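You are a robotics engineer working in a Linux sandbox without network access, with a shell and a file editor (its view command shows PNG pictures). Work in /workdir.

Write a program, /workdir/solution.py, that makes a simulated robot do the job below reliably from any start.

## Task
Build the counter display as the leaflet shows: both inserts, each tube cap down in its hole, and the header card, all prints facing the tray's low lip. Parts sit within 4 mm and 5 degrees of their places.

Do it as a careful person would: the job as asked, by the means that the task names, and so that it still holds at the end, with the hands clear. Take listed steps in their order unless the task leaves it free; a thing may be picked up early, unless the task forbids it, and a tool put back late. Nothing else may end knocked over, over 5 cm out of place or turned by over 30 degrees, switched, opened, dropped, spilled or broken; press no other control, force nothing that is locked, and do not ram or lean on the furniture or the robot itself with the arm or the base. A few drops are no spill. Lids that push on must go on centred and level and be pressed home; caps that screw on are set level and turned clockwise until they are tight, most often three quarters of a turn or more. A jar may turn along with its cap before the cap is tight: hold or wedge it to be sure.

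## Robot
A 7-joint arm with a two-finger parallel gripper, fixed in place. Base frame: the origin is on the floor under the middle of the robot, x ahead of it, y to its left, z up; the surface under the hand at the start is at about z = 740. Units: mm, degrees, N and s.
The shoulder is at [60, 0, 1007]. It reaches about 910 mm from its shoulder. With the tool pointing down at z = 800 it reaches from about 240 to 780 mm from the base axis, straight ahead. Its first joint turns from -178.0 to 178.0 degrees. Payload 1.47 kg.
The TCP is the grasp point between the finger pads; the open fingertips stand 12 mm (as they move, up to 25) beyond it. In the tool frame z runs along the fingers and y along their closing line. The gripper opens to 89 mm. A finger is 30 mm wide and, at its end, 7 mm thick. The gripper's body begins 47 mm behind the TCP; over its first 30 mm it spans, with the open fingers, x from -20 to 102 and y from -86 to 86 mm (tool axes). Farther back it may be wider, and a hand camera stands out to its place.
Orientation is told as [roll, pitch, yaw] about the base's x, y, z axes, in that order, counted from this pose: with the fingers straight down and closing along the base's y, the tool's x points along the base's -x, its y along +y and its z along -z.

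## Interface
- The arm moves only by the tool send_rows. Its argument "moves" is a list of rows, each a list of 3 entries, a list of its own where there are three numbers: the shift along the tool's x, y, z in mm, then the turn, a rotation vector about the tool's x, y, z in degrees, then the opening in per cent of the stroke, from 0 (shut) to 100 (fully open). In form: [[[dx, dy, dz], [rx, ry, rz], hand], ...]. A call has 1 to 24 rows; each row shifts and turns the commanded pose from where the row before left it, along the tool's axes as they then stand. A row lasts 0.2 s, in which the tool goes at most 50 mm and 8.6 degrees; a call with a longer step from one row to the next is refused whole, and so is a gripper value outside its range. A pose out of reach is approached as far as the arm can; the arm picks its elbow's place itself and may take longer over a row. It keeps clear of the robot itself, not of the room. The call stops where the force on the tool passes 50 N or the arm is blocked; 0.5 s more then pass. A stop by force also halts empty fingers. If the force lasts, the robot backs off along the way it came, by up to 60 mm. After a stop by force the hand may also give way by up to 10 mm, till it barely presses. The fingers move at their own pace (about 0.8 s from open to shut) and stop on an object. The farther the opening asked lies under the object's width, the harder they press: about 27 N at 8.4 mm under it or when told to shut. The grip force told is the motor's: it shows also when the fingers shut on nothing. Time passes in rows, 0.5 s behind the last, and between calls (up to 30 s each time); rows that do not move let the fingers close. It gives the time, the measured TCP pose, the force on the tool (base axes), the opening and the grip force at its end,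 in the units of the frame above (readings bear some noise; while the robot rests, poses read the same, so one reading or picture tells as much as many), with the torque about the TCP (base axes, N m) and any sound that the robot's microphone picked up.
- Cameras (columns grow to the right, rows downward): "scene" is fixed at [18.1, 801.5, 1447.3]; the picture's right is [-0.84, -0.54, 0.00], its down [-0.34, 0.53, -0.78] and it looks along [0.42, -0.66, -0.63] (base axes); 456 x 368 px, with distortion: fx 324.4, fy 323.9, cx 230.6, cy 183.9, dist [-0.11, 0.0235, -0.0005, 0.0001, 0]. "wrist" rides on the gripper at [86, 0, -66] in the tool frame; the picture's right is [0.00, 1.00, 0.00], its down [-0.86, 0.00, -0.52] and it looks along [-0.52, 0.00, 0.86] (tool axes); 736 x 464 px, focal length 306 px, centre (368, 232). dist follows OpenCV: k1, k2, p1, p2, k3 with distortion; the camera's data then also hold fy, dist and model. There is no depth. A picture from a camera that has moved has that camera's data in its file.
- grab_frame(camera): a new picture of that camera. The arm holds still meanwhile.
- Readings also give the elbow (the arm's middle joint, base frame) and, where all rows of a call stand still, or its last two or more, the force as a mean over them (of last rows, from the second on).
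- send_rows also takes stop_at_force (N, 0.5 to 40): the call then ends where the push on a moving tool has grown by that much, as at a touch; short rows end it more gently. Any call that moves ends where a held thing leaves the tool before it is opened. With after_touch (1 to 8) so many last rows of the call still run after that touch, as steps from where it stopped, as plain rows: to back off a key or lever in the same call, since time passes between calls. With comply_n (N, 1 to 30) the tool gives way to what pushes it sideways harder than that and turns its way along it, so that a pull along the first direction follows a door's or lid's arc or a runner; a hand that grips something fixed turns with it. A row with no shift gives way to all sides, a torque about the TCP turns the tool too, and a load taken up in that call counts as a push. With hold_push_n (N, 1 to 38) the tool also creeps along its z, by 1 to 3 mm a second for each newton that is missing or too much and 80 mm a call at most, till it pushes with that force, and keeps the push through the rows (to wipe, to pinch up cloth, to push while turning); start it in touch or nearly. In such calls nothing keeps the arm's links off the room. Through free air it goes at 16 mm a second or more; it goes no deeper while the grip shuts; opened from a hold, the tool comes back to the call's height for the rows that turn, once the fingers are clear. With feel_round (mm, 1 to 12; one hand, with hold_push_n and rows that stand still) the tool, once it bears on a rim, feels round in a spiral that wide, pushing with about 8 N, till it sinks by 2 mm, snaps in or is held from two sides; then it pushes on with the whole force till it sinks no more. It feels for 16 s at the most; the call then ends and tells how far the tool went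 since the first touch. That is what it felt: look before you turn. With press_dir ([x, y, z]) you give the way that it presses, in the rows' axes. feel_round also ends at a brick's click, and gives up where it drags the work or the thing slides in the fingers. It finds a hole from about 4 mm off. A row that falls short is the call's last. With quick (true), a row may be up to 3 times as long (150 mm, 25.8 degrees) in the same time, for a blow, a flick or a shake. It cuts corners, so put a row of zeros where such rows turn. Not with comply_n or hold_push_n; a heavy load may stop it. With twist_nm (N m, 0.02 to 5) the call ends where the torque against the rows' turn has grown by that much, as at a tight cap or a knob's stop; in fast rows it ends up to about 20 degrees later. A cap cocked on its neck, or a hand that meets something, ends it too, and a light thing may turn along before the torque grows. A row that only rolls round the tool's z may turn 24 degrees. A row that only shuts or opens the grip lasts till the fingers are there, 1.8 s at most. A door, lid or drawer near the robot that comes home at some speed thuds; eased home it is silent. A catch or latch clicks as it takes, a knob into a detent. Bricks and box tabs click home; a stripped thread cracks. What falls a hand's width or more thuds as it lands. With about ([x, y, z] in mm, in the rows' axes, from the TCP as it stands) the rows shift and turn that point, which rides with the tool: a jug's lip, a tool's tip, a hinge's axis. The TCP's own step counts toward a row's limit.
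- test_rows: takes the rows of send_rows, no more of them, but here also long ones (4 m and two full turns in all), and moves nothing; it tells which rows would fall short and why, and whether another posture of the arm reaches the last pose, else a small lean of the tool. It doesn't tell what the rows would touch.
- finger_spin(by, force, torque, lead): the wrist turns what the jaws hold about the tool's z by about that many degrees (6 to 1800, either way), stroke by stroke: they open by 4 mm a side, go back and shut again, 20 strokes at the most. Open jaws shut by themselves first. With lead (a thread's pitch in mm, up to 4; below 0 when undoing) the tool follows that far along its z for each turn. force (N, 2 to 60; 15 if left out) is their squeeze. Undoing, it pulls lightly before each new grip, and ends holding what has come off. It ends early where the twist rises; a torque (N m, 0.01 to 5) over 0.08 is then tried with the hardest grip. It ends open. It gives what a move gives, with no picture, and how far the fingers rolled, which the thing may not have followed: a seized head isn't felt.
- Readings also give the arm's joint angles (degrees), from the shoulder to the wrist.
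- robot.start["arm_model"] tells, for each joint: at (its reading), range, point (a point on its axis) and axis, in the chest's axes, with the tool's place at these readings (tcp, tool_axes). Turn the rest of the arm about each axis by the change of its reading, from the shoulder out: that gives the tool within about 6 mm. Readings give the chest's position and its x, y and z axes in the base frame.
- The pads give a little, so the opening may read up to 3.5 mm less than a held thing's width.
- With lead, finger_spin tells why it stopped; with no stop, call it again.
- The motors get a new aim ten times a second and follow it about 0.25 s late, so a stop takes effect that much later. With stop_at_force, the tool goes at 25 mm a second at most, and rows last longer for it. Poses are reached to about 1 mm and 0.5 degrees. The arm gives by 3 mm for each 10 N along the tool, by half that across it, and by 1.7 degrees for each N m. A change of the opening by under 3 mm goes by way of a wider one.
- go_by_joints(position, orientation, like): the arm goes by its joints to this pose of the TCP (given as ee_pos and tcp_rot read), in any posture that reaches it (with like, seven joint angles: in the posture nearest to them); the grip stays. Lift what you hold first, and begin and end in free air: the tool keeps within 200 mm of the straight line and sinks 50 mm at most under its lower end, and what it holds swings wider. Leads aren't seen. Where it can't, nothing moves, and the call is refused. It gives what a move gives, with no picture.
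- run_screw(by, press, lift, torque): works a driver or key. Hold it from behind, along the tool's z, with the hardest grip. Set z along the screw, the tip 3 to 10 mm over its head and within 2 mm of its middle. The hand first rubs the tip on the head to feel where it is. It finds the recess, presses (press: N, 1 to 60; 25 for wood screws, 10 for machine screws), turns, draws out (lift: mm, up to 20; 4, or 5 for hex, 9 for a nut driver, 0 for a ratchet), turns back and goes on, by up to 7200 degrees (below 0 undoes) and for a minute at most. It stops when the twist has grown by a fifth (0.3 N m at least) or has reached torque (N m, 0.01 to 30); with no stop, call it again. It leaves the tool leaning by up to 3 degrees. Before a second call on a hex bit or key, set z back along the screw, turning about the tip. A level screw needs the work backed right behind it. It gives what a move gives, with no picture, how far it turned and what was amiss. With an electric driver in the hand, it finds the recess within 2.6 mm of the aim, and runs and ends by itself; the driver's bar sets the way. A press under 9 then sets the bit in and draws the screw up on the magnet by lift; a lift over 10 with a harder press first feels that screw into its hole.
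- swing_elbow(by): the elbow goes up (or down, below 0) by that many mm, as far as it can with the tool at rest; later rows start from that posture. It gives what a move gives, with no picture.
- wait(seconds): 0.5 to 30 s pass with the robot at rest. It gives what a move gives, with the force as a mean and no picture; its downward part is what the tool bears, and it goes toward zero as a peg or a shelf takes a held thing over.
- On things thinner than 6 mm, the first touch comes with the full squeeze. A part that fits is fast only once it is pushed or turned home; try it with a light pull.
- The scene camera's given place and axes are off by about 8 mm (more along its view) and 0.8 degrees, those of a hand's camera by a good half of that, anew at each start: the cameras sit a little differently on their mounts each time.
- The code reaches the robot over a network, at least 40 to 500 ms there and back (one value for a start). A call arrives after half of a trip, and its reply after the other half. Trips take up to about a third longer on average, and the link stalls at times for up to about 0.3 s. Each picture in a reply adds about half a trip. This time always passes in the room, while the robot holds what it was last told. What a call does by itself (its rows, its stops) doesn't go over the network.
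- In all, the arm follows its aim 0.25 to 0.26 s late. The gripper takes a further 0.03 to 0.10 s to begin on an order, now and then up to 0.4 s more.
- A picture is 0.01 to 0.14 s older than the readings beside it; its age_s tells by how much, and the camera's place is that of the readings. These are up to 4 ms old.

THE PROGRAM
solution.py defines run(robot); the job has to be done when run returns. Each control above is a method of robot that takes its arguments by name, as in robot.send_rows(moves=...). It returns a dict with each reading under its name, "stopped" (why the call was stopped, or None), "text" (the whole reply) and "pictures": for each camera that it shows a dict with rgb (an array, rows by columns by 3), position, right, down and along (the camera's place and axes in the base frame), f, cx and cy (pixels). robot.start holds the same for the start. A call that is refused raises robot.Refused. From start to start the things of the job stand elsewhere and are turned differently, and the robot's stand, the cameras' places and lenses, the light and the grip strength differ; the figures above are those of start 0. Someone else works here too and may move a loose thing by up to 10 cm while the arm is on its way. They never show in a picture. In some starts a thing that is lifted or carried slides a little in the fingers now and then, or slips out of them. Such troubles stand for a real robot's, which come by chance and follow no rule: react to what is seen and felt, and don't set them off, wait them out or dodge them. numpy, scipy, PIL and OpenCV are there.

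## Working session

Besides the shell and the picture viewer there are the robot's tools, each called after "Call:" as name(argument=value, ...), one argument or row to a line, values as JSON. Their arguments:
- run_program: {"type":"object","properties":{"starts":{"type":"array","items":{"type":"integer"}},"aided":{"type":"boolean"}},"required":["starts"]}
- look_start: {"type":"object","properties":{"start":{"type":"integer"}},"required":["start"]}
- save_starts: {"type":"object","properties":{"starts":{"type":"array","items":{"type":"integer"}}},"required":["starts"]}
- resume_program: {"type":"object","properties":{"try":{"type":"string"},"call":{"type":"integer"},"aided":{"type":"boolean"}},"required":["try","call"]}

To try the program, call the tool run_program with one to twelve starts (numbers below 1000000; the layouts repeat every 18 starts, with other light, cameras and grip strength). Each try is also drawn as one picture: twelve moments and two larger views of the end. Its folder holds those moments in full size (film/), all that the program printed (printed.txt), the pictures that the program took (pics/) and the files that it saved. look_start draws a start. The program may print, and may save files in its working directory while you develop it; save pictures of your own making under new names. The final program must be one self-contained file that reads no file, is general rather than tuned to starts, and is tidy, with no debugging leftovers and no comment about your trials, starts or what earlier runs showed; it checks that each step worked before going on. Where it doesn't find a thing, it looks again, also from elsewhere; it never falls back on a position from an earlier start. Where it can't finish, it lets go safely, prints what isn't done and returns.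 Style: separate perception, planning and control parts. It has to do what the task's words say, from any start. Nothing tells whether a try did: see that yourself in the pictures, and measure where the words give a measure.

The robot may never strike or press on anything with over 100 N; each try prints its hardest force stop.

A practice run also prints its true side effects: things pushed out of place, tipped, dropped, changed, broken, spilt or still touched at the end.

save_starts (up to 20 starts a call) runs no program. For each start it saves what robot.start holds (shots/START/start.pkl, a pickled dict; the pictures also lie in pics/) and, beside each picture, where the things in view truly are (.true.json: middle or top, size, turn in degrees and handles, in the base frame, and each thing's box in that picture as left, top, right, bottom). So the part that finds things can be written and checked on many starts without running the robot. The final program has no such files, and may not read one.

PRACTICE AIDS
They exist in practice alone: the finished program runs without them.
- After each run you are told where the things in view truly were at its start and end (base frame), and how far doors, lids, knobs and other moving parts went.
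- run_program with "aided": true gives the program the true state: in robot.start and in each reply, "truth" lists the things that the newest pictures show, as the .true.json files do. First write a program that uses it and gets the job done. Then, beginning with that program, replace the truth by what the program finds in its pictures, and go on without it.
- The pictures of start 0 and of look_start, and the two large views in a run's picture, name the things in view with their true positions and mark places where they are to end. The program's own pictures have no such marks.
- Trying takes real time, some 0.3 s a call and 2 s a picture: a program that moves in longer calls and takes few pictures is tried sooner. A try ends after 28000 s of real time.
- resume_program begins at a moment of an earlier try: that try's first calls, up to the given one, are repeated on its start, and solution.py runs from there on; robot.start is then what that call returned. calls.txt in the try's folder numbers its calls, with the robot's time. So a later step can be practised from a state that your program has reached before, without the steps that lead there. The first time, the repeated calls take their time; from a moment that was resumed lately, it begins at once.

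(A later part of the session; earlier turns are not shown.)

```bash
cd /workdir && cat dev/src/g_scout.py && cat dev/debug.py
```

```text
SURVEY_HEIGHT = 360.0
SEARCH_TURNS = (0, 10, -10, 5)
PLENTY = 70


class Scout:
    """Leads the arm about, looks, and keeps track of where the things are."""

    def __init__(self, robot):
        self.arm = Arm(robot)
        self.eye = Eye(robot.start["pictures"]["wrist"], self.arm.pose)
        self.kinematics = Kinematics(np.add(robot.start["chest position"], robot.start["arm_model"]["point"][0]))
        self.things, self.overview = [], []
        self.planner = Planner(self.kinematics, self.eye, self.things)
        self.move = None
        self.missed, self.lost, self.doubts = set(), collections.Counter(), []
        self.turns = collections.defaultdict(lambda: itertools.cycle(SEARCH_TURNS))

    def the(self, kind):
        return next(thing for thing in self.things if thing.kind == kind)

    def others(self, thing):
        return [other for other in self.things if other is not thing]

    def display(self):
        """The tray and the parts that are in it."""
        return [self.the("tray"), *[thing for thing in self.things if thing.rest == "built"]]

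    # ---------------------------------------------------------------- getting about

    def space(self):
        if self.move is None:
            return self.planner.space(self.arm.opening)
        return self.planner.space(self.arm.width, self.move.thing, self.move.grasp.hold)

    def travel(self, joints):
        route = self.space().route(self.arm.joints, joints)
        if route is None:
            raise Trouble("there is no free way for the arm")
        self.arm.follow(self.kinematics, route)

    def rise(self):
        height = self.eye.table + SURVEY_HEIGHT - self.arm.pose[2, 3]
        if height > 0:
            self.arm.glide(raised(self.arm.aim, height))

    # ---------------------------------------------------------------- looking

    def look(self):
        """Takes a picture, and notes the things that it shows to be gone from their places."""
        view = View(self.arm.picture(), self.arm.pose, self.eye)
        if self.move is not None:
            self.move.thing.pose = self.arm.pose @ self.move.grasp.hold
        if self.planner.ground is not None:
            self.missed |= {thing for thing in self.things if thing.kind in PARTS and thing not in self.lost
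                            and self.eye.misses(view, thing, self.others(thing))}
        return view

    def look_at(self, point, distances, yaws, tilts):
        """A view of a point from the first free one of some sides, counted from straight outward; or None."""
        joints = self.planner.vantage(self.space(), point, distances, self.kinematics.azimuth(point) + np.array(yaws), tilts)
        if joints is None:
            return None
        self.travel(joints)
        return self.look()

    def look_around(self, point, turn=0):
        """Wide views of a point: from above, from both sides and from the robot."""
        views = (self.look_at(point, (350, 400, 300, 460), np.add(yaws, turn), tilts)
                 for yaws, tilts in (((0, 30, -30), (-23, -10, -35)), ((80, 55, 110), (5, -8, -55)),
                                     ((-80, -55, -110), (5, -8, -55)), ((0, 30, -30), (-55, -45))))
        return [view for view in views if view is not None]

    def survey(self, turn):
        """Views of the whole table from high above it."""
        views = []
        for pose in self.planner.survey_poses(turn):
            if self.planner.ground is None:
                self.arm.settle(pose, self.kinematics.posture(pose))
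            elif (joints := self.planner.first_free(self.space(), [raised(pose, up) for up in (0, 40, 80)])) is not None:
                self.travel(joints)
            else:
                continue
            views.append(self.look())
        return views

    # ---------------------------------------------------------------- the first measurements

    def take_stock(self):
        """Finds all parts, if need be from other angles."""
        self.rise()
        for turn in SEARCH_TURNS:
            self.overview = self.survey(turn)
            self.things[:] = stock_of(self.eye, self.overview)
            lacking = PARTS - collections.Counter(thing.kind for thing in self.things)
            if not lacking:
                self.planner.mark_ground()
                return True
        raise Unfinished("could not find the " + ", the ".join(lacking))

    def touch_table(self):
        """Measures the height of the table with the fingertips."""
        arm = self.arm
        arm.grip(40)
        peg = Thing("pink tube", frame((*self.the("tray").middle[:2], self.eye.table)))
        for _, spot in self.planner.spots(peg, standing=True):
            station = self.planner.touch_station(spot.pose[:3, 3], self.kinematics.azimuth(spot.middle), arm.opening)
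            if station is not None:
                self.travel(station.before)
                if arm.probe(raised(station.pose, 12)) or not arm.probe(raised(station.pose, -15), step=2.5, force=3):
                    raise self.blocked(spot)
                change = arm.pose[2, 3] - station.pose[2, 3]
                self.eye.table += change
                for thing in self.things:
                    thing.pose = raised(thing.pose, change)
                arm.glide(raised(station.pose, 50))
                return True
        raise Unfinished("there is no free spot on the table")

    def blocked(self, spot):
        """Keeps clear, from now on, of a spot where the table was not felt."""
        self.things.append(Thing("obstacle", frame((*spot.middle[:2], self.eye.table))))
        return Bump("the table was not where it was expected")

    def calibrate(self):
        """Fits the camera's mount, the tray and the parts to the overview and to close views from all sides."""
        self.find_missed()
        tray, card, views = self.the("tray"), self.the("card"), list(self.overview)
        for yaws, tilts in (((0, 30, -30), (0, -15)), ((90, 70, 50), (-10, -25, 5)), ((-90, -70, -50), (-10, -25, 5)),
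                            ((-145, 145, -125, 125), (-10, 5, 20))):
            views.append(self.look_at(tray.middle, (250, 290, 330, 380), yaws, tilts))
        views = masked([view for view in views if view], [thing for thing in self.things if thing.kind in ("leaflet", "card")])
        self.eye.calibrate(views, [thing for thing in self.things if thing.kind in PARTS and thing not in {card, *self.missed}],
                           self.things)
        self.find_in(self.overview, card, area_around(card.middle, 20))
        return tray not in self.missed

    # ---------------------------------------------------------------- keeping track

    def refit(self, view, thing, freedom):
        """Corrects a resting thing's pose by a view. Tells whether the view bears it out."""
        starts = first_guesses(thing)
        fit = (self.eye.steady_fit if freedom is NESTED else self.eye.best_fit)(view, thing, freedom, starts, self.others(thing))
        if fit.share > thing.shape.sure:
            thing.pose = fit.thing.pose
            self.missed.discard(thing)
        return fit.share > thing.shape.sure

    def expect(self, view, thing):
        """Corrects the pose of a loose thing.

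        One view is not enough for a thing that is off the table; that has been measured from several sides.
        """
        off_table = thing.rest == "askew" or (thing.is_tube and thing.rest == "upright" and thing.pose[2, 3] > self.eye.table + 8)
        if not off_table and not self.refit(view, thing, resting_freedom(thing)):
            self.doubt(thing)

    def doubt(self, thing):
        """Has a thing sought that a view does not show, unless that was done for this very view and it was there."""
        poses = (thing.pose, self.arm.pose)
        if not any(all(apart(*pair)[0] < 8 for pair in zip(poses, earlier)) for earlier in self.doubts):
            self.doubts.append(poses)
            self.missed.add(thing)
            raise Trouble(f"the {thing.kind} is not where it was")

    def track_display(self, view, shifts=((0, 0),)):
        """Corrects the display by a view: as a whole, then the tray and the inserts each a little.

        Tells whether the view shows it.
        """
        tray, *built = parts = self.display()
        whole = replace(tray, riders=tuple(part.at(inverse(tray.pose) @ part.pose) for part in built))
        fit = self.eye.steady_fit(view, whole, ON_TABLE, [(x, y, 0, 0, 0, 0) for x, y in shifts],
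                                  [thing for thing in self.things if thing not in parts])
        if fit.share < tray.shape.sure and (fit.share < SUPPORTED or fit.count < PLENTY):
            return False
        for part in parts:
            part.pose = fit.thing.pose @ inverse(whole.pose) @ part.pose
        for part in parts:
            if part is tray or part.kind in INSERT_HEIGHTS:
                self.refit(view, part, NESTED)
        self.missed.discard(tray)
        return True

    def expect_display(self, view):
        if not self.track_display(view):
            self.doubt(self.the("tray"))

    def find(self, thing):
        """Looks for a thing that is not where it was: around that place from several sides, then everywhere."""
        point, turn = np.r_[thing.middle[:2], self.eye.table + 30], next(self.turns[thing])
        views = self.look_around(point, 3 * turn)
        if thing.kind == "tray" and len(self.display()) > 1:
            around = list(itertools.product(range(-100, 101, 20), repeat=2))
            return any(self.track_display(view, around) for view in views)
        if np.linalg.norm(self.the("tray").middle - point) < 200 and thing.kind != "tray":
            any(map(self.track_display, views))
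        return (self.find_in(views, thing, area_around(point, 190))
                or self.find_in(self.survey(turn), thing, WORK_AREA))

    def find_in(self, views, thing, area):
        """Tells whether some views show a thing in an area, and if so notes how it rests there.

        A tube whose print can't be seen counts as askew: it has to be laid out in the open first.
        """
        for found in sightings(self.eye, views, thing.kind, area, self.others(thing), thing.shape.rests):
            thing.pose, thing.rest = found.pose, found.rest
            if thing.kind == "card":
                self.the("block").pose = block_of(thing).pose
            elif thing.is_tube and thing.rest != "askew" and print_side(views, thing, self.others(thing)) <= 0:
                thing.rest = thing.rest if self.find_print(thing) else "askew"
            return True
        return False

    def find_print(self, tube):
        """Looks at a tube's faces, which are alike from its end, till one tells where the print is."""
        along, others = heading(tube.pose) - self.kinematics.azimuth(tube.middle), self.others(tube)
        for yaw in sorted(wrapped(along + np.array([90, -90, 60, -60, 120, -120])), key=abs):
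            view = self.look_at(tube.middle, (220, 280, 340), [yaw], (20, 35, 10) if tube.rest == "upright" else (-23, -10))
            fit = view and self.eye.fit([view], tube, ON_TABLE, others)
            if fit and fit.share > tube.shape.sure and (side := print_side([view], fit.thing, others)):
                tube.pose = tube.pose @ frame(yaw=180 * (side < 0))
                return True
        return False

    def find_missed(self):
        """Seeks the missed things; those that don't turn up are lost till they are needed."""
        while self.missed:
            thing = min(self.missed, key=self.things.index)
            if self.find(thing):
                del self.lost[thing]
            else:
                self.lost[thing] += 1
            self.missed.discard(thing)


# ---- development logging (not part of the final program)
import pickle, time, traceback
np.set_printoptions(precision=1, suppress=True, linewidth=200)
NAMES={'display tray':'tray','tall display insert':'tall insert','low display insert':'low insert','header card':'card','body cream travel tube':'cream tube','foot balm travel tube':'pink tube','hand cream travel tube':'green tube','display leaflet':'leaflet','slotted block':'block'}
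class Spy:
    def __init__(s,r): s.r=r; s.start=r.start; s.Refused=r.Refused; s.n=0; s.t=0; s.truth=[]; s.job=None; s.k=0; s.seen={}
    def __getattr__(s,name):
        def call(**kw):
            s.n+=1
            try: r=getattr(s.r,name)(**kw)
            except s.r.Refused as e: log('   REFUSED',name,str(e)[:80]); raise
            s.t=r.get('time_s',s.t)
            if r.get('stopped'): log('   stop:',r['stopped'][:(34 if 'as was asked' in r['stopped'] else 200)],r['ee_pos'],r['wrist_force'],r['torque'],'w',r['width'])
            if 'thud' in r['text'] or 'sound' in r['text'] or 'heard' in r['text']: log('   SOUND',[l for l in r['text'].split('\n') if 'thud' in l or 'sound' in l or 'heard' in l])
            if name=='grab_frame':
                t=r.get('truth') or []; s.truth=[dict(x,kind=NAMES.get(x['name'],x['name'])) for x in (t['things'] if isinstance(t,dict) else t)]
                J=s.job; p=dict(r['pictures']['wrist']); p['png']=cv2.imencode('.png',p.pop('rgb'))[1]
                pickle.dump({'pic':p,'truth':s.truth,'tool':J.arm.pose,'width':J.arm.width,'mount':J.eye.mount,'given':J.eye.given,'table':J.eye.table,'grey':J.eye.grey,'things':[(x.kind,x.pose,x.rest) for x in J.things],'hold':J.move.grasp.hold if J.move else None,'sideways':bool(J.move and J.move.grasp.style!='top'),'call':s.n},open('p%03d.pkl'%s.k,'wb')); s.k+=1
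            return r
        return call
SPY=None
def log(*a): print('%4d %5.0f'%(SPY.n,SPY.t),*a,flush=True)
def off(th):
    m=th.middle; c=[t for t in SPY.truth if t['kind']==th.kind]
    if not c: return '-'
    t=min(c,key=lambda t:np.linalg.norm(t['centre']-m)); dy=wrapped(heading(th.pose)-t['yaw'])
    if 'insert' in th.kind: dy=(dy+90)%180-90
    return 'err %s tilt %s'%(np.r_[m-t['centre'],dy],t.get('tilt'))
def wrap(cls,name,before=None,after=None):
    f=getattr(cls,name,None)
    if f is None: return
    def g(self,*a,**k):
        c=before(self,*a,**k) if before else None
        r=f(self,*a,**k)
        if after: after(self,r,c,*a,**k)
        return r
    setattr(cls,name,g)
LAST={}
for _n in('best_fit','steady_fit'): wrap(Eye,_n,after=lambda s,r,c,v,t,*a,**k:(LAST.update(share=r.share),t.riders and s.steady_fit.__name__ and LAST.update(whole=(r.count,round(r.share,2)))))
wrap(Job,'track_display',before=lambda s,*a:s.the('tray').pose,after=lambda s,r,c,*a:log('  display p%03d'%(SPY.k-1),r,LAST.pop('whole',''),'moved',(s.the('tray').pose-c)[:2,3],*[off(t).split(' tilt')[0][4:] for t in s.display()[:3]]))
wrap(Job,'straighten',after=lambda s,r,c,t:log('STRAIGHTEN',t.kind,off(t)))
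wrap(Job,'drag',before=lambda s,t,st:log('DRAG',t.kind,t.middle,st.way))
wrap(Eye,'calibrate',after=lambda s,r,c,*a,**k:log('calibrated',np.round(twist_between(np.eye(4),s.mount),2).tolist(),'table %.1f'%s.table))
def dump(s,p):
    k=s.places.index(p) if False else [i for i,q in enumerate(s.places) if q is p][0]
    log('=== FILL',k,p.kind,p.offset[:3,3])
    st={k_:v for k_,v in SPY.start.items() if k_ in('chest position','arm_model')}
    pickle.dump(dict(k=k,start=st,given=s.eye.given,mount=s.eye.mount,table=s.eye.table,grey=s.eye.grey,ground=s.planner.ground,things=[(x.kind,x.pose,x.rest) for x in s.things],
        places=[(q.kind,s.things.index(q.base),q.offset,q.depth,s.things.index(q.part) if q.part else None) for q in s.places],aim=s.arm.aim,opening=s.arm.opening,reading={a:b for a,b in s.arm.reading.items() if a not in('pictures','truth')}),open('state%d.pk'%k,'wb'))
wrap(Job,'fill',before=dump)
wrap(Job,'find',before=lambda s,t,*a:log('FIND',t.kind,t.middle),after=lambda s,r,c,t,*a:log('  found',r,t.rest,t.middle,off(t)))
wrap(Job,'take',before=lambda s,m:log('take',m.thing.kind,m.thing.rest,m.thing.middle,'->',m.target.rest,m.target.middle,m.grasp.style,'cost %d/%d/%d'%(m.grasp.cost,m.pick.cost,m.put.cost)),after=lambda s,r,c,m:log('  took w',s.arm.width))
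wrap(Job,'refit',before=lambda s,v,t,*a,**k:t.pose,after=lambda s,r,c,v,t,*a,**k:(a[0] is not NESTED or (not r and t.kind!='tray')) and log('  refit p%03d'%(SPY.k-1),t.kind,r,'%.2f'%LAST['share'],'moved',np.r_[(t.pose-c)[:2,3],wrapped(heading(t.pose)-heading(c))],off(t)))
wrap(Job,'measure_hold',before=lambda s,*a,**k:s.move.grasp.hold,after=lambda s,r,c,*a,**k:s.move and log('  hold p%03d'%(SPY.k-1),r,'%.2f'%LAST['share'],twist_between(c,s.move.grasp.hold),off(s.move.thing),'w',s.arm.width))
for _n in ('enter_well','enter_hole','enter_slot','enter_tipped'): wrap(Job,_n,after=lambda s,r,c,p,pose,*a,**k:log('  enter',r,'at',twist_between(pose,s.arm.pose)[:3]*[1,1,-1],s.arm.reading['wrist_force'],s.arm.reading['torque']))
wrap(Job,'dips',after=lambda s,r,c,entry,within,mark=None:log('  dips',r,twist_between(m:=(entry@s.move.grasp.hold if mark is None else mark),s.arm.pose@inverse(entry)@m)[:3],'n',SPY.n-c,s.arm.reading['wrist_force'],s.arm.reading['torque']),before=lambda s,*a:SPY.n)
wrap(Job,'bottoms',after=lambda s,r,c,pose,*a:log('  bottoms',r,'%.1f'%(s.arm.pose[2,3]-pose[2,3])))
wrap(Job,'confirm',after=lambda s,r,c,p:log('  confirm',r,p.part and off(p.part)))
wrap(Job,'look',before=lambda s:set(s.missed),after=lambda s,r,c:s.missed-c and log('  MISSED p%03d'%(SPY.k-1),[(t.kind,t.middle.round()) for t in s.missed-c]))
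wrap(Arm,'_send',after=lambda s,r,c,poses,**k:(not r and not s.reading['stopped']) and log('  SHORT',len(poses),[np.round(apart(s.pose,p)[0]) for p in poses][-30:],s.joints,s.reading['text'][:300]))
_init=Trouble.__init__
def _tinit(s,*a): log('  TROUBLE',*a); _init(s,*a)
Trouble.__init__=_tinit
_jinit=Job.__init__
def _ji(s,r): _jinit(s,r); r.job=s
Job.__init__=_ji
DROPS={}
_seat=Job.seat
def _dseat(s,place):
    k=[i for i,q in enumerate(s.places) if q is place][0]
    if DROPS.get(k):
        d=DROPS[k].pop(0); a=s.arm; s.travel(s.move.put.before); R=s.the('tray').pose[:3,:3]
        log('=== DROP',k,d)
        if d[2]>0: a.glide(raised(a.aim,d[2]))
        a.glide(shifted(a.aim,R@(d[0],d[1],0)))
        if d[2]<0: a.glide(raised(a.aim,d[2]))
        o=a.opening; a.grip(a.width+12); a.rest(); a.glide(raised(a.aim,25)); a.grip(o)
        s.arm.picture(); th=s.move.thing; P=s.the('tray').pose
        log('  fell',[(placed(inverse(P),np.array([t['centre']],float))[0].round().tolist(),round(wrapped(t['yaw']-heading(P))),t.get('tilt')) for t in SPY.truth if t['kind']==th.kind and not any(np.linalg.norm(o.middle-t['centre'])<6 for o in s.others(th))])
        raise Bump('dropped')
    return _seat(s,place)
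Job.seat=_dseat
_run=run
RESUME=None
def resumed(r):
    d=pickle.load(open(RESUME,'rb')); r.start={**d['reading'],**d['start'],'pictures':{'wrist':dict(position=[0,0,0],right=[1,0,0],down=[0,1,0],along=[0,0,1])}}
    J=Job(r); J.eye.given,J.eye.mount,J.eye.table,J.eye.grey=d['given'],d['mount'],d['table'],d['grey']; J.planner.ground=d['ground']
    J.things[:]=[Thing(t[0],t[1],'upright' if t[0]=='tray' else t[2]) for t in d['things']]; J.arm.aim,J.arm.opening=d['aim'],d['opening']
    J.places=[Place(a,J.things[b],c,e,None if f is None else J.things[f]) for a,b,c,e,f in d['places']]
    try:
        for p in J.places[d['k']:RESUME_END]: J.fill(p)
    except Unfinished as e: print('Stopped',e)
    J.withdraw()
def endcheck():
    T=SPY.truth; tr=[t for t in T if t['kind']=='tray']
    if not tr: return 'no truth'
    P=frame((*tr[0]['centre'][:2],740),tr[0]['yaw']); want=[('card',(0,SLOT_MIDDLE,104))]
    for k,y in INSERT_PLACES.items():
        want+=[(k,(0,y,4+INSERT_HEIGHTS[k]/2))]+[(c+' tube',(x,y,4+INSERT_HEIGHTS[k]-18+50)) for c,x in zip(TUBE_ROWS[k],HOLE_XS)]
    out=[]
    for k,p in want:
        p=placed(P,np.array([p],float))[0]; c=[t for t in T if t['kind']==k]
        if not c: out.append((99,99,99)); continue
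        t=min(c,key=lambda t:np.linalg.norm(t['centre']-p)); dy=wrapped(t['yaw']-tr[0]['yaw'])
        if 'insert' in k: dy=(dy+90)%180-90
        out.append((np.linalg.norm(t['centre']-p),abs(dy),t.get('tilt',0)))
    out=np.array(out); return 'END card %s rest %s'%(out[0].round(1).tolist(),out[1:].max(0).round(1).tolist())
def run(robot):
    global SPY
    SPY=Spy(robot); t0=time.time()
    import sys, io, contextlib
    with open('log.txt','w') as f:
        with contextlib.redirect_stdout(f):
            try: (resumed if RESUME else _run)(SPY)
            except Exception: traceback.print_exc(file=f); err=traceback.format_exc().strip().split('\n')[-1]
            else: err=''
    L=open('log.txt').read(); print([l for l in L.split('\n') if l.startswith('Stopped')],'troubles',L.count('TROUBLE'),'finds',L.count('FIND'),'misfits',L.count('enter False'))
    print('calls',SPY.n,'pics',SPY.k,'sim %.0f real %.0f cpu %.0f'%(SPY.t,time.time()-t0,time.process_time()),err,endcheck())
```

```bash
cd /workdir && cat dev/src/h_job.py
```

```text
# ======================================================================================
# The job
# ======================================================================================

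ATTEMPTS, SQUEEZE, SLIDE = 24, 10.0, 12.0
CRIMP_TAPER = 0.25
ENTRY_OFFSETS = ((0, 0), (0, 0), (1, 0), (-1, 0), (0, 1), (0, -1))
SLOT_OFFSETS = [(0, across) for across in (0, 0.6, -0.6, 0, 1.2, -1.2, 1.8, -1.8)]


class Job(Scout):
    """Leads through the steps."""

    def __init__(self, robot):
        super().__init__(robot)
        self.places, self.jostled = [], set()
        self.gap = 0.0

    def build(self):
        self.persist("find all parts", self.take_stock)
        self.persist("feel the table", self.touch_table)
        self.persist("measure the tray", self.calibrate)
        self.places = display_places(self.planner, self.the("tray"), {kind: self.the(kind) for kind in INSERT_HEIGHTS})
        self.persist("make room for the display", self.make_room)
        for place in self.places:
            self.fill(place)

    def fill(self, place):
        self.persist(f"place the {place.kind}", lambda: self.advance(place))
        place.done = True

    def undone(self):
        return [place.kind for place in self.places if not place.done] or ["everything"]

    def withdraw(self):
        """Sets down what is still held, and lifts the hand clear."""
        arm = self.arm
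        try:
            self.persist("set the part down", self.put_away)
        except Unfinished:
            arm.probe(raised(arm.pose, self.eye.table - arm.pose[2, 3]))
            arm.grip(arm.width + 20)
        arm.probe(raised(arm.pose, max(20, self.eye.table + SURVEY_HEIGHT - arm.pose[2, 3])), step=15, force=10)

    def put_away(self):
        if self.move is not None:
            self.aim([])
            self.set_down()
        return True

    def persist(self, purpose, step):
        """Repeats a step till it tells that its purpose is met, and backs out of any trouble on the way."""
        trouble = None
        for _ in range(ATTEMPTS):
            try:
                if trouble is not None:
                    self.back_out(trouble)
                    trouble = None
                if step():
                    return
            except Trouble as latest:
                trouble = latest
        raise Unfinished(f"could not {purpose}" + (f": {trouble}" if trouble else ""))

    def back_out(self, trouble):
        """Lifts the hand clear and notes what has left it. Frees it if things have to be sought, as after a bump."""
        arm = self.arm
        arm.rest()
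        dropped = self.move is not None and not self.holds()
        if dropped:
            arm.grip(self.move.grasp.release)
            thing, self.move = self.move.thing, None
            self.miss(thing, arm.pose)
            self.jostled |= {part for part in self.display() if part.is_tube and np.linalg.norm((part.middle - thing.middle)[:2]) < 110}
            if thing.kind == "card" and np.linalg.norm((thing.middle - self.places[-1].pose[:3, 3])[:2]) < CARD_WIDTH / 2:
                self.places[-1].part, thing.pose, thing.rest = thing, self.places[-1].pose, "built"
                self.missed.discard(thing)
        if arm.pose[2, 3] < self.eye.table + 200:
            arm.probe(raised(arm.pose, 50))
        bumped = isinstance(trouble, Bump) and not dropped and self.planner.ground is not None
        if (bumped or self.missed) and self.move is not None and self.move.thing.kind != "card":
            self.put_away()
        if bumped and self.move is None:
            self.survey(0)

    def miss(self, thing, near):
        """Notes that a thing has got away near a pose, and has to be sought on the table."""
        thing.rest = next(iter(thing.shape.rests))
        thing.pose = frame((*near[:2, 3], self.eye.table), heading(thing.pose)) @ thing.shape.rests[thing.rest].pose
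        self.missed.add(thing)

    # ---------------------------------------------------------------- choosing moves

    def make_room(self):
        """Lays a tube aside that could not be taken any more once the display has grown. Tells if there is none."""
        self.find_missed()
        if self.move is None:
            display = finished_display(self.planner, self.the("tray"))
            moves = (self.planner.clearing_move(thing, display) for thing in self.things if thing.is_tube)
            move = next(filter(None, moves), None)
            if move is None:
                return True
            self.take(move)
        self.aim([(0, self.move.target)])
        self.set_down()
        return False

    def advance(self, place):
        """Makes the next move of a part toward its place, or to where it can get another grasp. Tells if it is there."""
        self.find_missed()
        if self.move is None and self.adopt(place):
            return self.confirm(place)
        while self.move is None and self.jostled and place.kind == "card":
            self.straighten(self.jostled.pop())
        if self.move is None:
            self.take(self.choose(place))
        target = self.move.target
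        goals = sorted(place.goals(), key=lambda goal: apart(goal[1].pose, target.pose)[1])
        self.aim(goals if target.rest == "built" else [(0, target)])
        if self.move.target.rest == "built":
            self.seat(place)
            return self.confirm(place)
        self.set_down()
        return False

    def adopt(self, place):
        """Tells whether a place has its part; an insert may have dropped into it."""
        for insert in (thing for thing in self.things if thing.kind == place.kind and thing.kind in INSERT_HEIGHTS):
            if any(np.less(apart(goal.pose, insert.pose), (5, 6)).all() for _, goal in place.goals()):
                place.part, insert.pose, insert.rest = insert, place.pose, "built"
        return place.part is not None

    def choose(self, place):
        """The next move of the handiest part for a place."""
        parts = [thing for thing in self.things if thing.kind == place.kind and thing.rest != "built"]
        parts.sort(key=lambda thing: np.linalg.norm(thing.middle - self.arm.pose[:3, 3]) + 1000 * (thing.rest == "lying"))
        moves = (self.planner.next_move(part, place.goals()) for part in parts if part not in self.lost)
        move = next(filter(None, moves), None)
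        if move is not None:
            return move
        lost = {part for part in parts if 0 < self.lost[part] < len(SEARCH_TURNS)}
        if lost:
            self.missed |= lost
            raise Trouble("it is lost")
        for tube in (part for part in parts if part.is_tube and part not in self.lost):
            if (station := self.planner.dragging(tube)) is not None:
                self.drag(tube, station)
                raise Trouble("there is no room to take it")
        raise Unfinished(f"there is no {place.kind} that can be found and taken")

    def drag(self, tube, station):
        arm = self.arm
        arm.grip(0)
        self.travel(station.before)
        self.miss(tube, shifted(station.pose, station.way))
        arm.probe(raised(station.pose, -8), force=3)
        arm.drag(station.way)

    def straighten(self, tube):
        """Turns a built tube, which a dropped part may have hit, back in its hole by pinching its crimp."""
        arm, station = self.arm, self.planner.pinching(tube)
        if station is not None:
            arm.grip(CRIMP_WIDTH + 6)
            self.travel(station.before)
            self.expect_display(self.look())
            station = self.planner.pinching(tube)
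        if station is not None and not arm.probe(raised(station.pose, 2)):
            arm.settle(station.pose)
            arm.grip(0)
            arm.grip(22)
        arm.glide(raised(arm.aim, 30))

    def aim(self, targets):
        """Sends the held thing to the first of some targets that can be reached, or else back onto the table."""
        move = self.planner.redirected(self.move, itertools.chain(targets, self.planner.resting_places(self.move)))
        if move is None:
            raise Unfinished(f"there is no place for the {self.move.thing.kind}")
        self.move = move

    # ---------------------------------------------------------------- taking and setting down

    def take(self, move):
        """Picks a thing up, after a last look at it."""
        arm, thing, grasp = self.arm, move.thing, move.grasp
        arm.grip(grasp.opening)
        self.travel(move.pick.before)
        self.expect(self.look(), thing)
        pose = thing.pose @ inverse(move.origin.pose) @ grasp.pose
        if apart(pose, grasp.pose)[0] > 8:
            raise Trouble(f"the {thing.kind} has shifted")
        arm.settle(shifted(pose, 0.7 * move.pick.way))
        if not arm.probe(raised(pose, 2)):
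            arm.settle(pose)
            arm.grip(0 if grasp.style == "anyhow" else grasp.width - SQUEEZE)
        as_planned = grasp.style == "anyhow" or abs(arm.width - grasp.width) < 3.5
        if not as_planned or arm.opening > grasp.width or not self.holds():
            arm.grip(grasp.opening)
            self.missed.add(thing)
            raise Trouble(f"the fingers missed the {thing.kind}")
        self.move, move.origin, thing.rest = move, thing.at(thing.pose), "held"
        self.missed.discard(thing)
        self.gap = arm.width
        if thing.kind == "card":
            self.measure_hold(self.look(), GRIPPED)
        arm.glide(shifted(pose, move.pick.way))
        if thing.kind in INSERT_HEIGHTS:
            self.measure_hold(self.look())

    def holds(self):
        """Whether something is between the fingers."""
        return self.arm.width > self.arm.opening + 1.5

    def measure_hold(self, view, freedom=None):
        """Corrects by a view how the thing sits in the fingers. Tells whether the view shows it there.

        A view hardly shows how far a tube has slid down, but the fingers then close on a thinner part.
        """
        thing, grasp = self.move.thing, self.move.grasp
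        if not self.holds():
            raise Trouble(f"the {thing.kind} has left the fingers")
        dangling = thing.is_tube and grasp.style == "top"
        if dangling:
            grasp.hold, self.gap = grasp.hold @ frame((self.arm.width - self.gap) / CRIMP_TAPER * UP), self.arm.width
            thing.pose = self.arm.pose @ grasp.hold
        if freedom is None:
            freedom = HANGING if thing.kind == "card" else DANGLING if dangling else BETWEEN_PADS
        pinch = self.arm.pose @ frame((0, 0, fingertip(grasp.width) - 5))
        if grasp.style == "top":
            pinch[:3, :3] = thing.pose[:3, :3]
        fit = self.eye.best_fit(view, thing, freedom, [np.zeros(6)], pivot=pinch)
        if fit.share < 0.7:
            shifts = np.linspace(-60, 60, 9) if thing.kind in INSERT_HEIGHTS else (-10, 0, 10)
            starts = [(x, 0, 0, 0, tilt, 0) for x in shifts for tilt in np.linspace(-24, 24, 7)]
            starts += [(*(-slide * grasp.hold[:3, 2]), 0, tilt, 0) for slide in (12, 24, 36, 48) for tilt in (-12, 0, 12)
                       if grasp.style != "top"]
            other = self.eye.best_fit(view, thing, freedom, starts, pivot=pinch)
            fit = other if other.share > fit.share + 0.1 else fit
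        if fit.share > thing.shape.sure:
            thing.pose, grasp.hold = fit.thing.pose, inverse(self.arm.pose) @ fit.thing.pose
        return fit.share > thing.shape.sure

    def tool_pose(self, target):
        """The tool pose that puts the held thing at a target; it must be near the one for which the way was planned."""
        pose = target.pose @ inverse(self.move.grasp.hold)
        distance, angle = apart(target.pose, self.move.target.pose)
        sway = apart(self.move.put.pose @ self.move.grasp.hold, self.move.target.pose)[1]
        if distance > 8 or angle + sway > 4:
            raise Trouble(f"the way of the {target.kind} has changed")
        return pose

    def set_down(self):
        """Lowers the held thing till it touches the table. One that is to stand is measured first."""
        arm, move = self.arm, self.move
        self.travel(move.put.before)
        measured = move.target.rest == "upright" and self.measure_hold(self.look())
        pose = self.tool_pose(move.target) if measured else move.put.pose
        arm.settle(raised(pose, max(12, arm.pose[2, 3] - pose[2, 3])))
        felt = not arm.probe(raised(pose, 10)) and arm.probe(raised(pose, -10), step=2.5, force=3)
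        if not self.holds():
            raise Trouble(f"the {move.thing.kind} has left the fingers")
        if not felt and (measured or move.thing.kind == "card"):
            raise self.blocked(move.target)
        self.let_go(move.target, move.put.way)
        if not felt or move.target.rest == "askew":
            self.miss(move.thing, pose)

    def let_go(self, target, way):
        thing = self.move.thing
        self.arm.grip(self.move.grasp.release)
        thing.pose, thing.rest, self.move = target.pose, target.rest, None
        self.arm.glide(shifted(self.arm.aim, way))

    # ---------------------------------------------------------------- seating

    def seat(self, place):
        """Lowers the held part into its place, and tries again beside it where it meets the rim."""
        arm, move, is_card = self.arm, self.move, place.kind == "card"
        enter = {"tall insert": self.enter_well, "low insert": self.enter_tipped,
                 "card": self.enter_slot}.get(place.kind, self.enter_hole)
        hover = shifted(move.put.pose, move.put.way - 7 * place.pose[:3, 1] * is_card)
        self.travel(move.put.before)
        for across in SLOT_OFFSETS if is_card else ENTRY_OFFSETS:
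            if apart(arm.aim, hover)[0] > 3:
                arm.glide(raised(arm.aim, hover[2, 3] - arm.aim[2, 3]))
                arm.settle(hover)
            view = self.look()
            if not self.measure_hold(view) and not is_card:
                break
            self.expect_display(view)
            target = min((goal for _, goal in place.goals()), key=lambda goal: apart(goal.pose, move.target.pose)[1])
            if enter(place, shifted(self.tool_pose(target), place.pose[:3, :2] @ across)):
                place.part = move.thing
                self.let_go(place.goals()[0][1], move.put.way)
                return
            if move.thing.is_tube:
                self.feel_hang(place)
        self.aim([])
        raise Trouble("it does not go in")

    def feel_hang(self, place):
        """Learns how low the held tube hangs in the fingers from where it has met the rim or the floor."""
        grasp = self.move.grasp
        part = self.arm.pose @ grasp.hold
        lowest = placed(part, self.move.thing.shape.corners)[:, 2].min()
        error = min(place.pose[2, 3] + np.array([0, place.depth]) - lowest, key=abs)
        if abs(error) < 10:
            grasp.hold = inverse(self.arm.pose) @ raised(part, error)

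    def dips(self, entry, within, mark=None):
        """Leads the tool down to a pose at which the held part, or a mark on it, is just over a rim, and then just past it.

        Tells whether nothing was in the way.
        """
        arm = self.arm
        arm.settle(raised(entry, max(6, arm.pose[2, 3] - entry[2, 3])))
        if arm.probe(entry):
            return False
        free = arm.pinpoint(entry, entry @ self.move.grasp.hold if mark is None else mark, within)
        arm.settle(raised(arm.aim, -4.5))
        return arm.rest() - free < 2.4

    def bottoms(self, pose, early=3.0, late=3.0):
        """Pushes down. Tells whether the tool comes to rest at a pose, or at most so much earlier or later."""
        return 4 < self.arm.probe(raised(pose, -late - 4), step=3, force=3) < 4 + late + early

    def enter_well(self, place, pose):
        """The tall insert goes down a little ahead of its place, clear of the wall behind it, and then back."""
        ahead = shifted(pose, -4 * place.pose[:3, 1])
        if not self.dips(raised(ahead, place.depth + 2), (0.4, 1)) or self.arm.probe(raised(ahead, 4)) > 4:
            return False
        self.arm.settle(raised(pose, 4))
        return self.bottoms(pose)

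    def enter_tipped(self, place, pose):
        """The low insert goes down as far as the fingers allow, and nudges the tall one home to get room at the lip."""
        arm, back = self.arm, place.pose[:3, 1]
        parting = self.planner.parting(self.move.thing, pose, self.move.grasp)
        if parting is None:
            return False
        ahead, home, loose = (shifted(parting.pose, distance * back) for distance in (-1.5, 3.1, 2.3))
        arm.settle(shifted(ahead, parting.way), parting.before)
        if arm.probe(ahead) > 2:
            return False
        arm.settle(home)
        arm.pinpoint(loose, loose @ self.move.grasp.hold, (0.4, 0.5))
        return True

    def enter_hole(self, place, pose):
        """A tube goes straight down."""
        return self.dips(raised(pose, place.depth + 2), (0.4, 0.4)) and self.bottoms(pose, SLIDE)

    def enter_slot(self, place, pose):
        """The card goes in with the lower corner on the camera's side first, and is set level in the slot."""
        arm, hold = self.arm, self.move.grasp.hold
        corner = pose @ leading_corner(hold)
        along = corner[:3, 0]
        start = (0, 0, place.depth + 1.5) - 4 * along
        if not self.dips(shifted(tipped(pose, hold, CARD_TIP), start), (1, 0.2), shifted(corner, start)):
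            return False
        arm.settle(shifted(arm.aim, 5 * along))
        if arm.probe(raised(arm.aim, -12), step=3):
            return False
        arm.settle(raised(pose, place.depth - 12))
        return self.bottoms(pose, place.depth - 16, 6)

    def confirm(self, place):
        """Tells whether a part that was let go sits in its place. One that does not has to be sought."""
        part = place.part
        seated = part.kind != "low insert" or self.press_home(part)
        view = self.look()
        self.expect_display(view)
        if part.kind == "card":
            seated = self.refit(view, part, IN_SLOT) or any(self.refit(other, part, IN_SLOT) for other in self.look_around(part.middle))
        else:
            seated &= fills_hole(view, part) if part.is_tube else self.refit(view, part, NESTED)
        if not seated:
            place.part = None
            self.miss(part, place.pose)
        return seated

    def press_home(self, insert):
        """Presses on an insert's top with the fingertips. Tells whether it feels flat on the tray's floor."""
        self.arm.grip(20)
        top = insert.pose[:3, 3] + INSERT_HEIGHTS[insert.kind] * UP
        yaws = sorted(heading(insert.pose) + np.array([0, 180]), key=lambda yaw: abs(wrapped(yaw - heading(self.arm.pose))))
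        station = next(filter(None, (self.planner.touch_station(top, yaw, self.arm.opening) for yaw in yaws)), None)
        if station is None:
            return True
        self.travel(station.before)
        flat = self.bottoms(station.pose)
        self.arm.glide(raised(station.pose, 60))
        return flat


def run(robot):
    job = Job(robot)
    try:
        job.build()
    except Unfinished as reason:
        print(f"Stopped: {reason}. Not done: {', '.join(job.undone())}.")
    job.withdraw()
```

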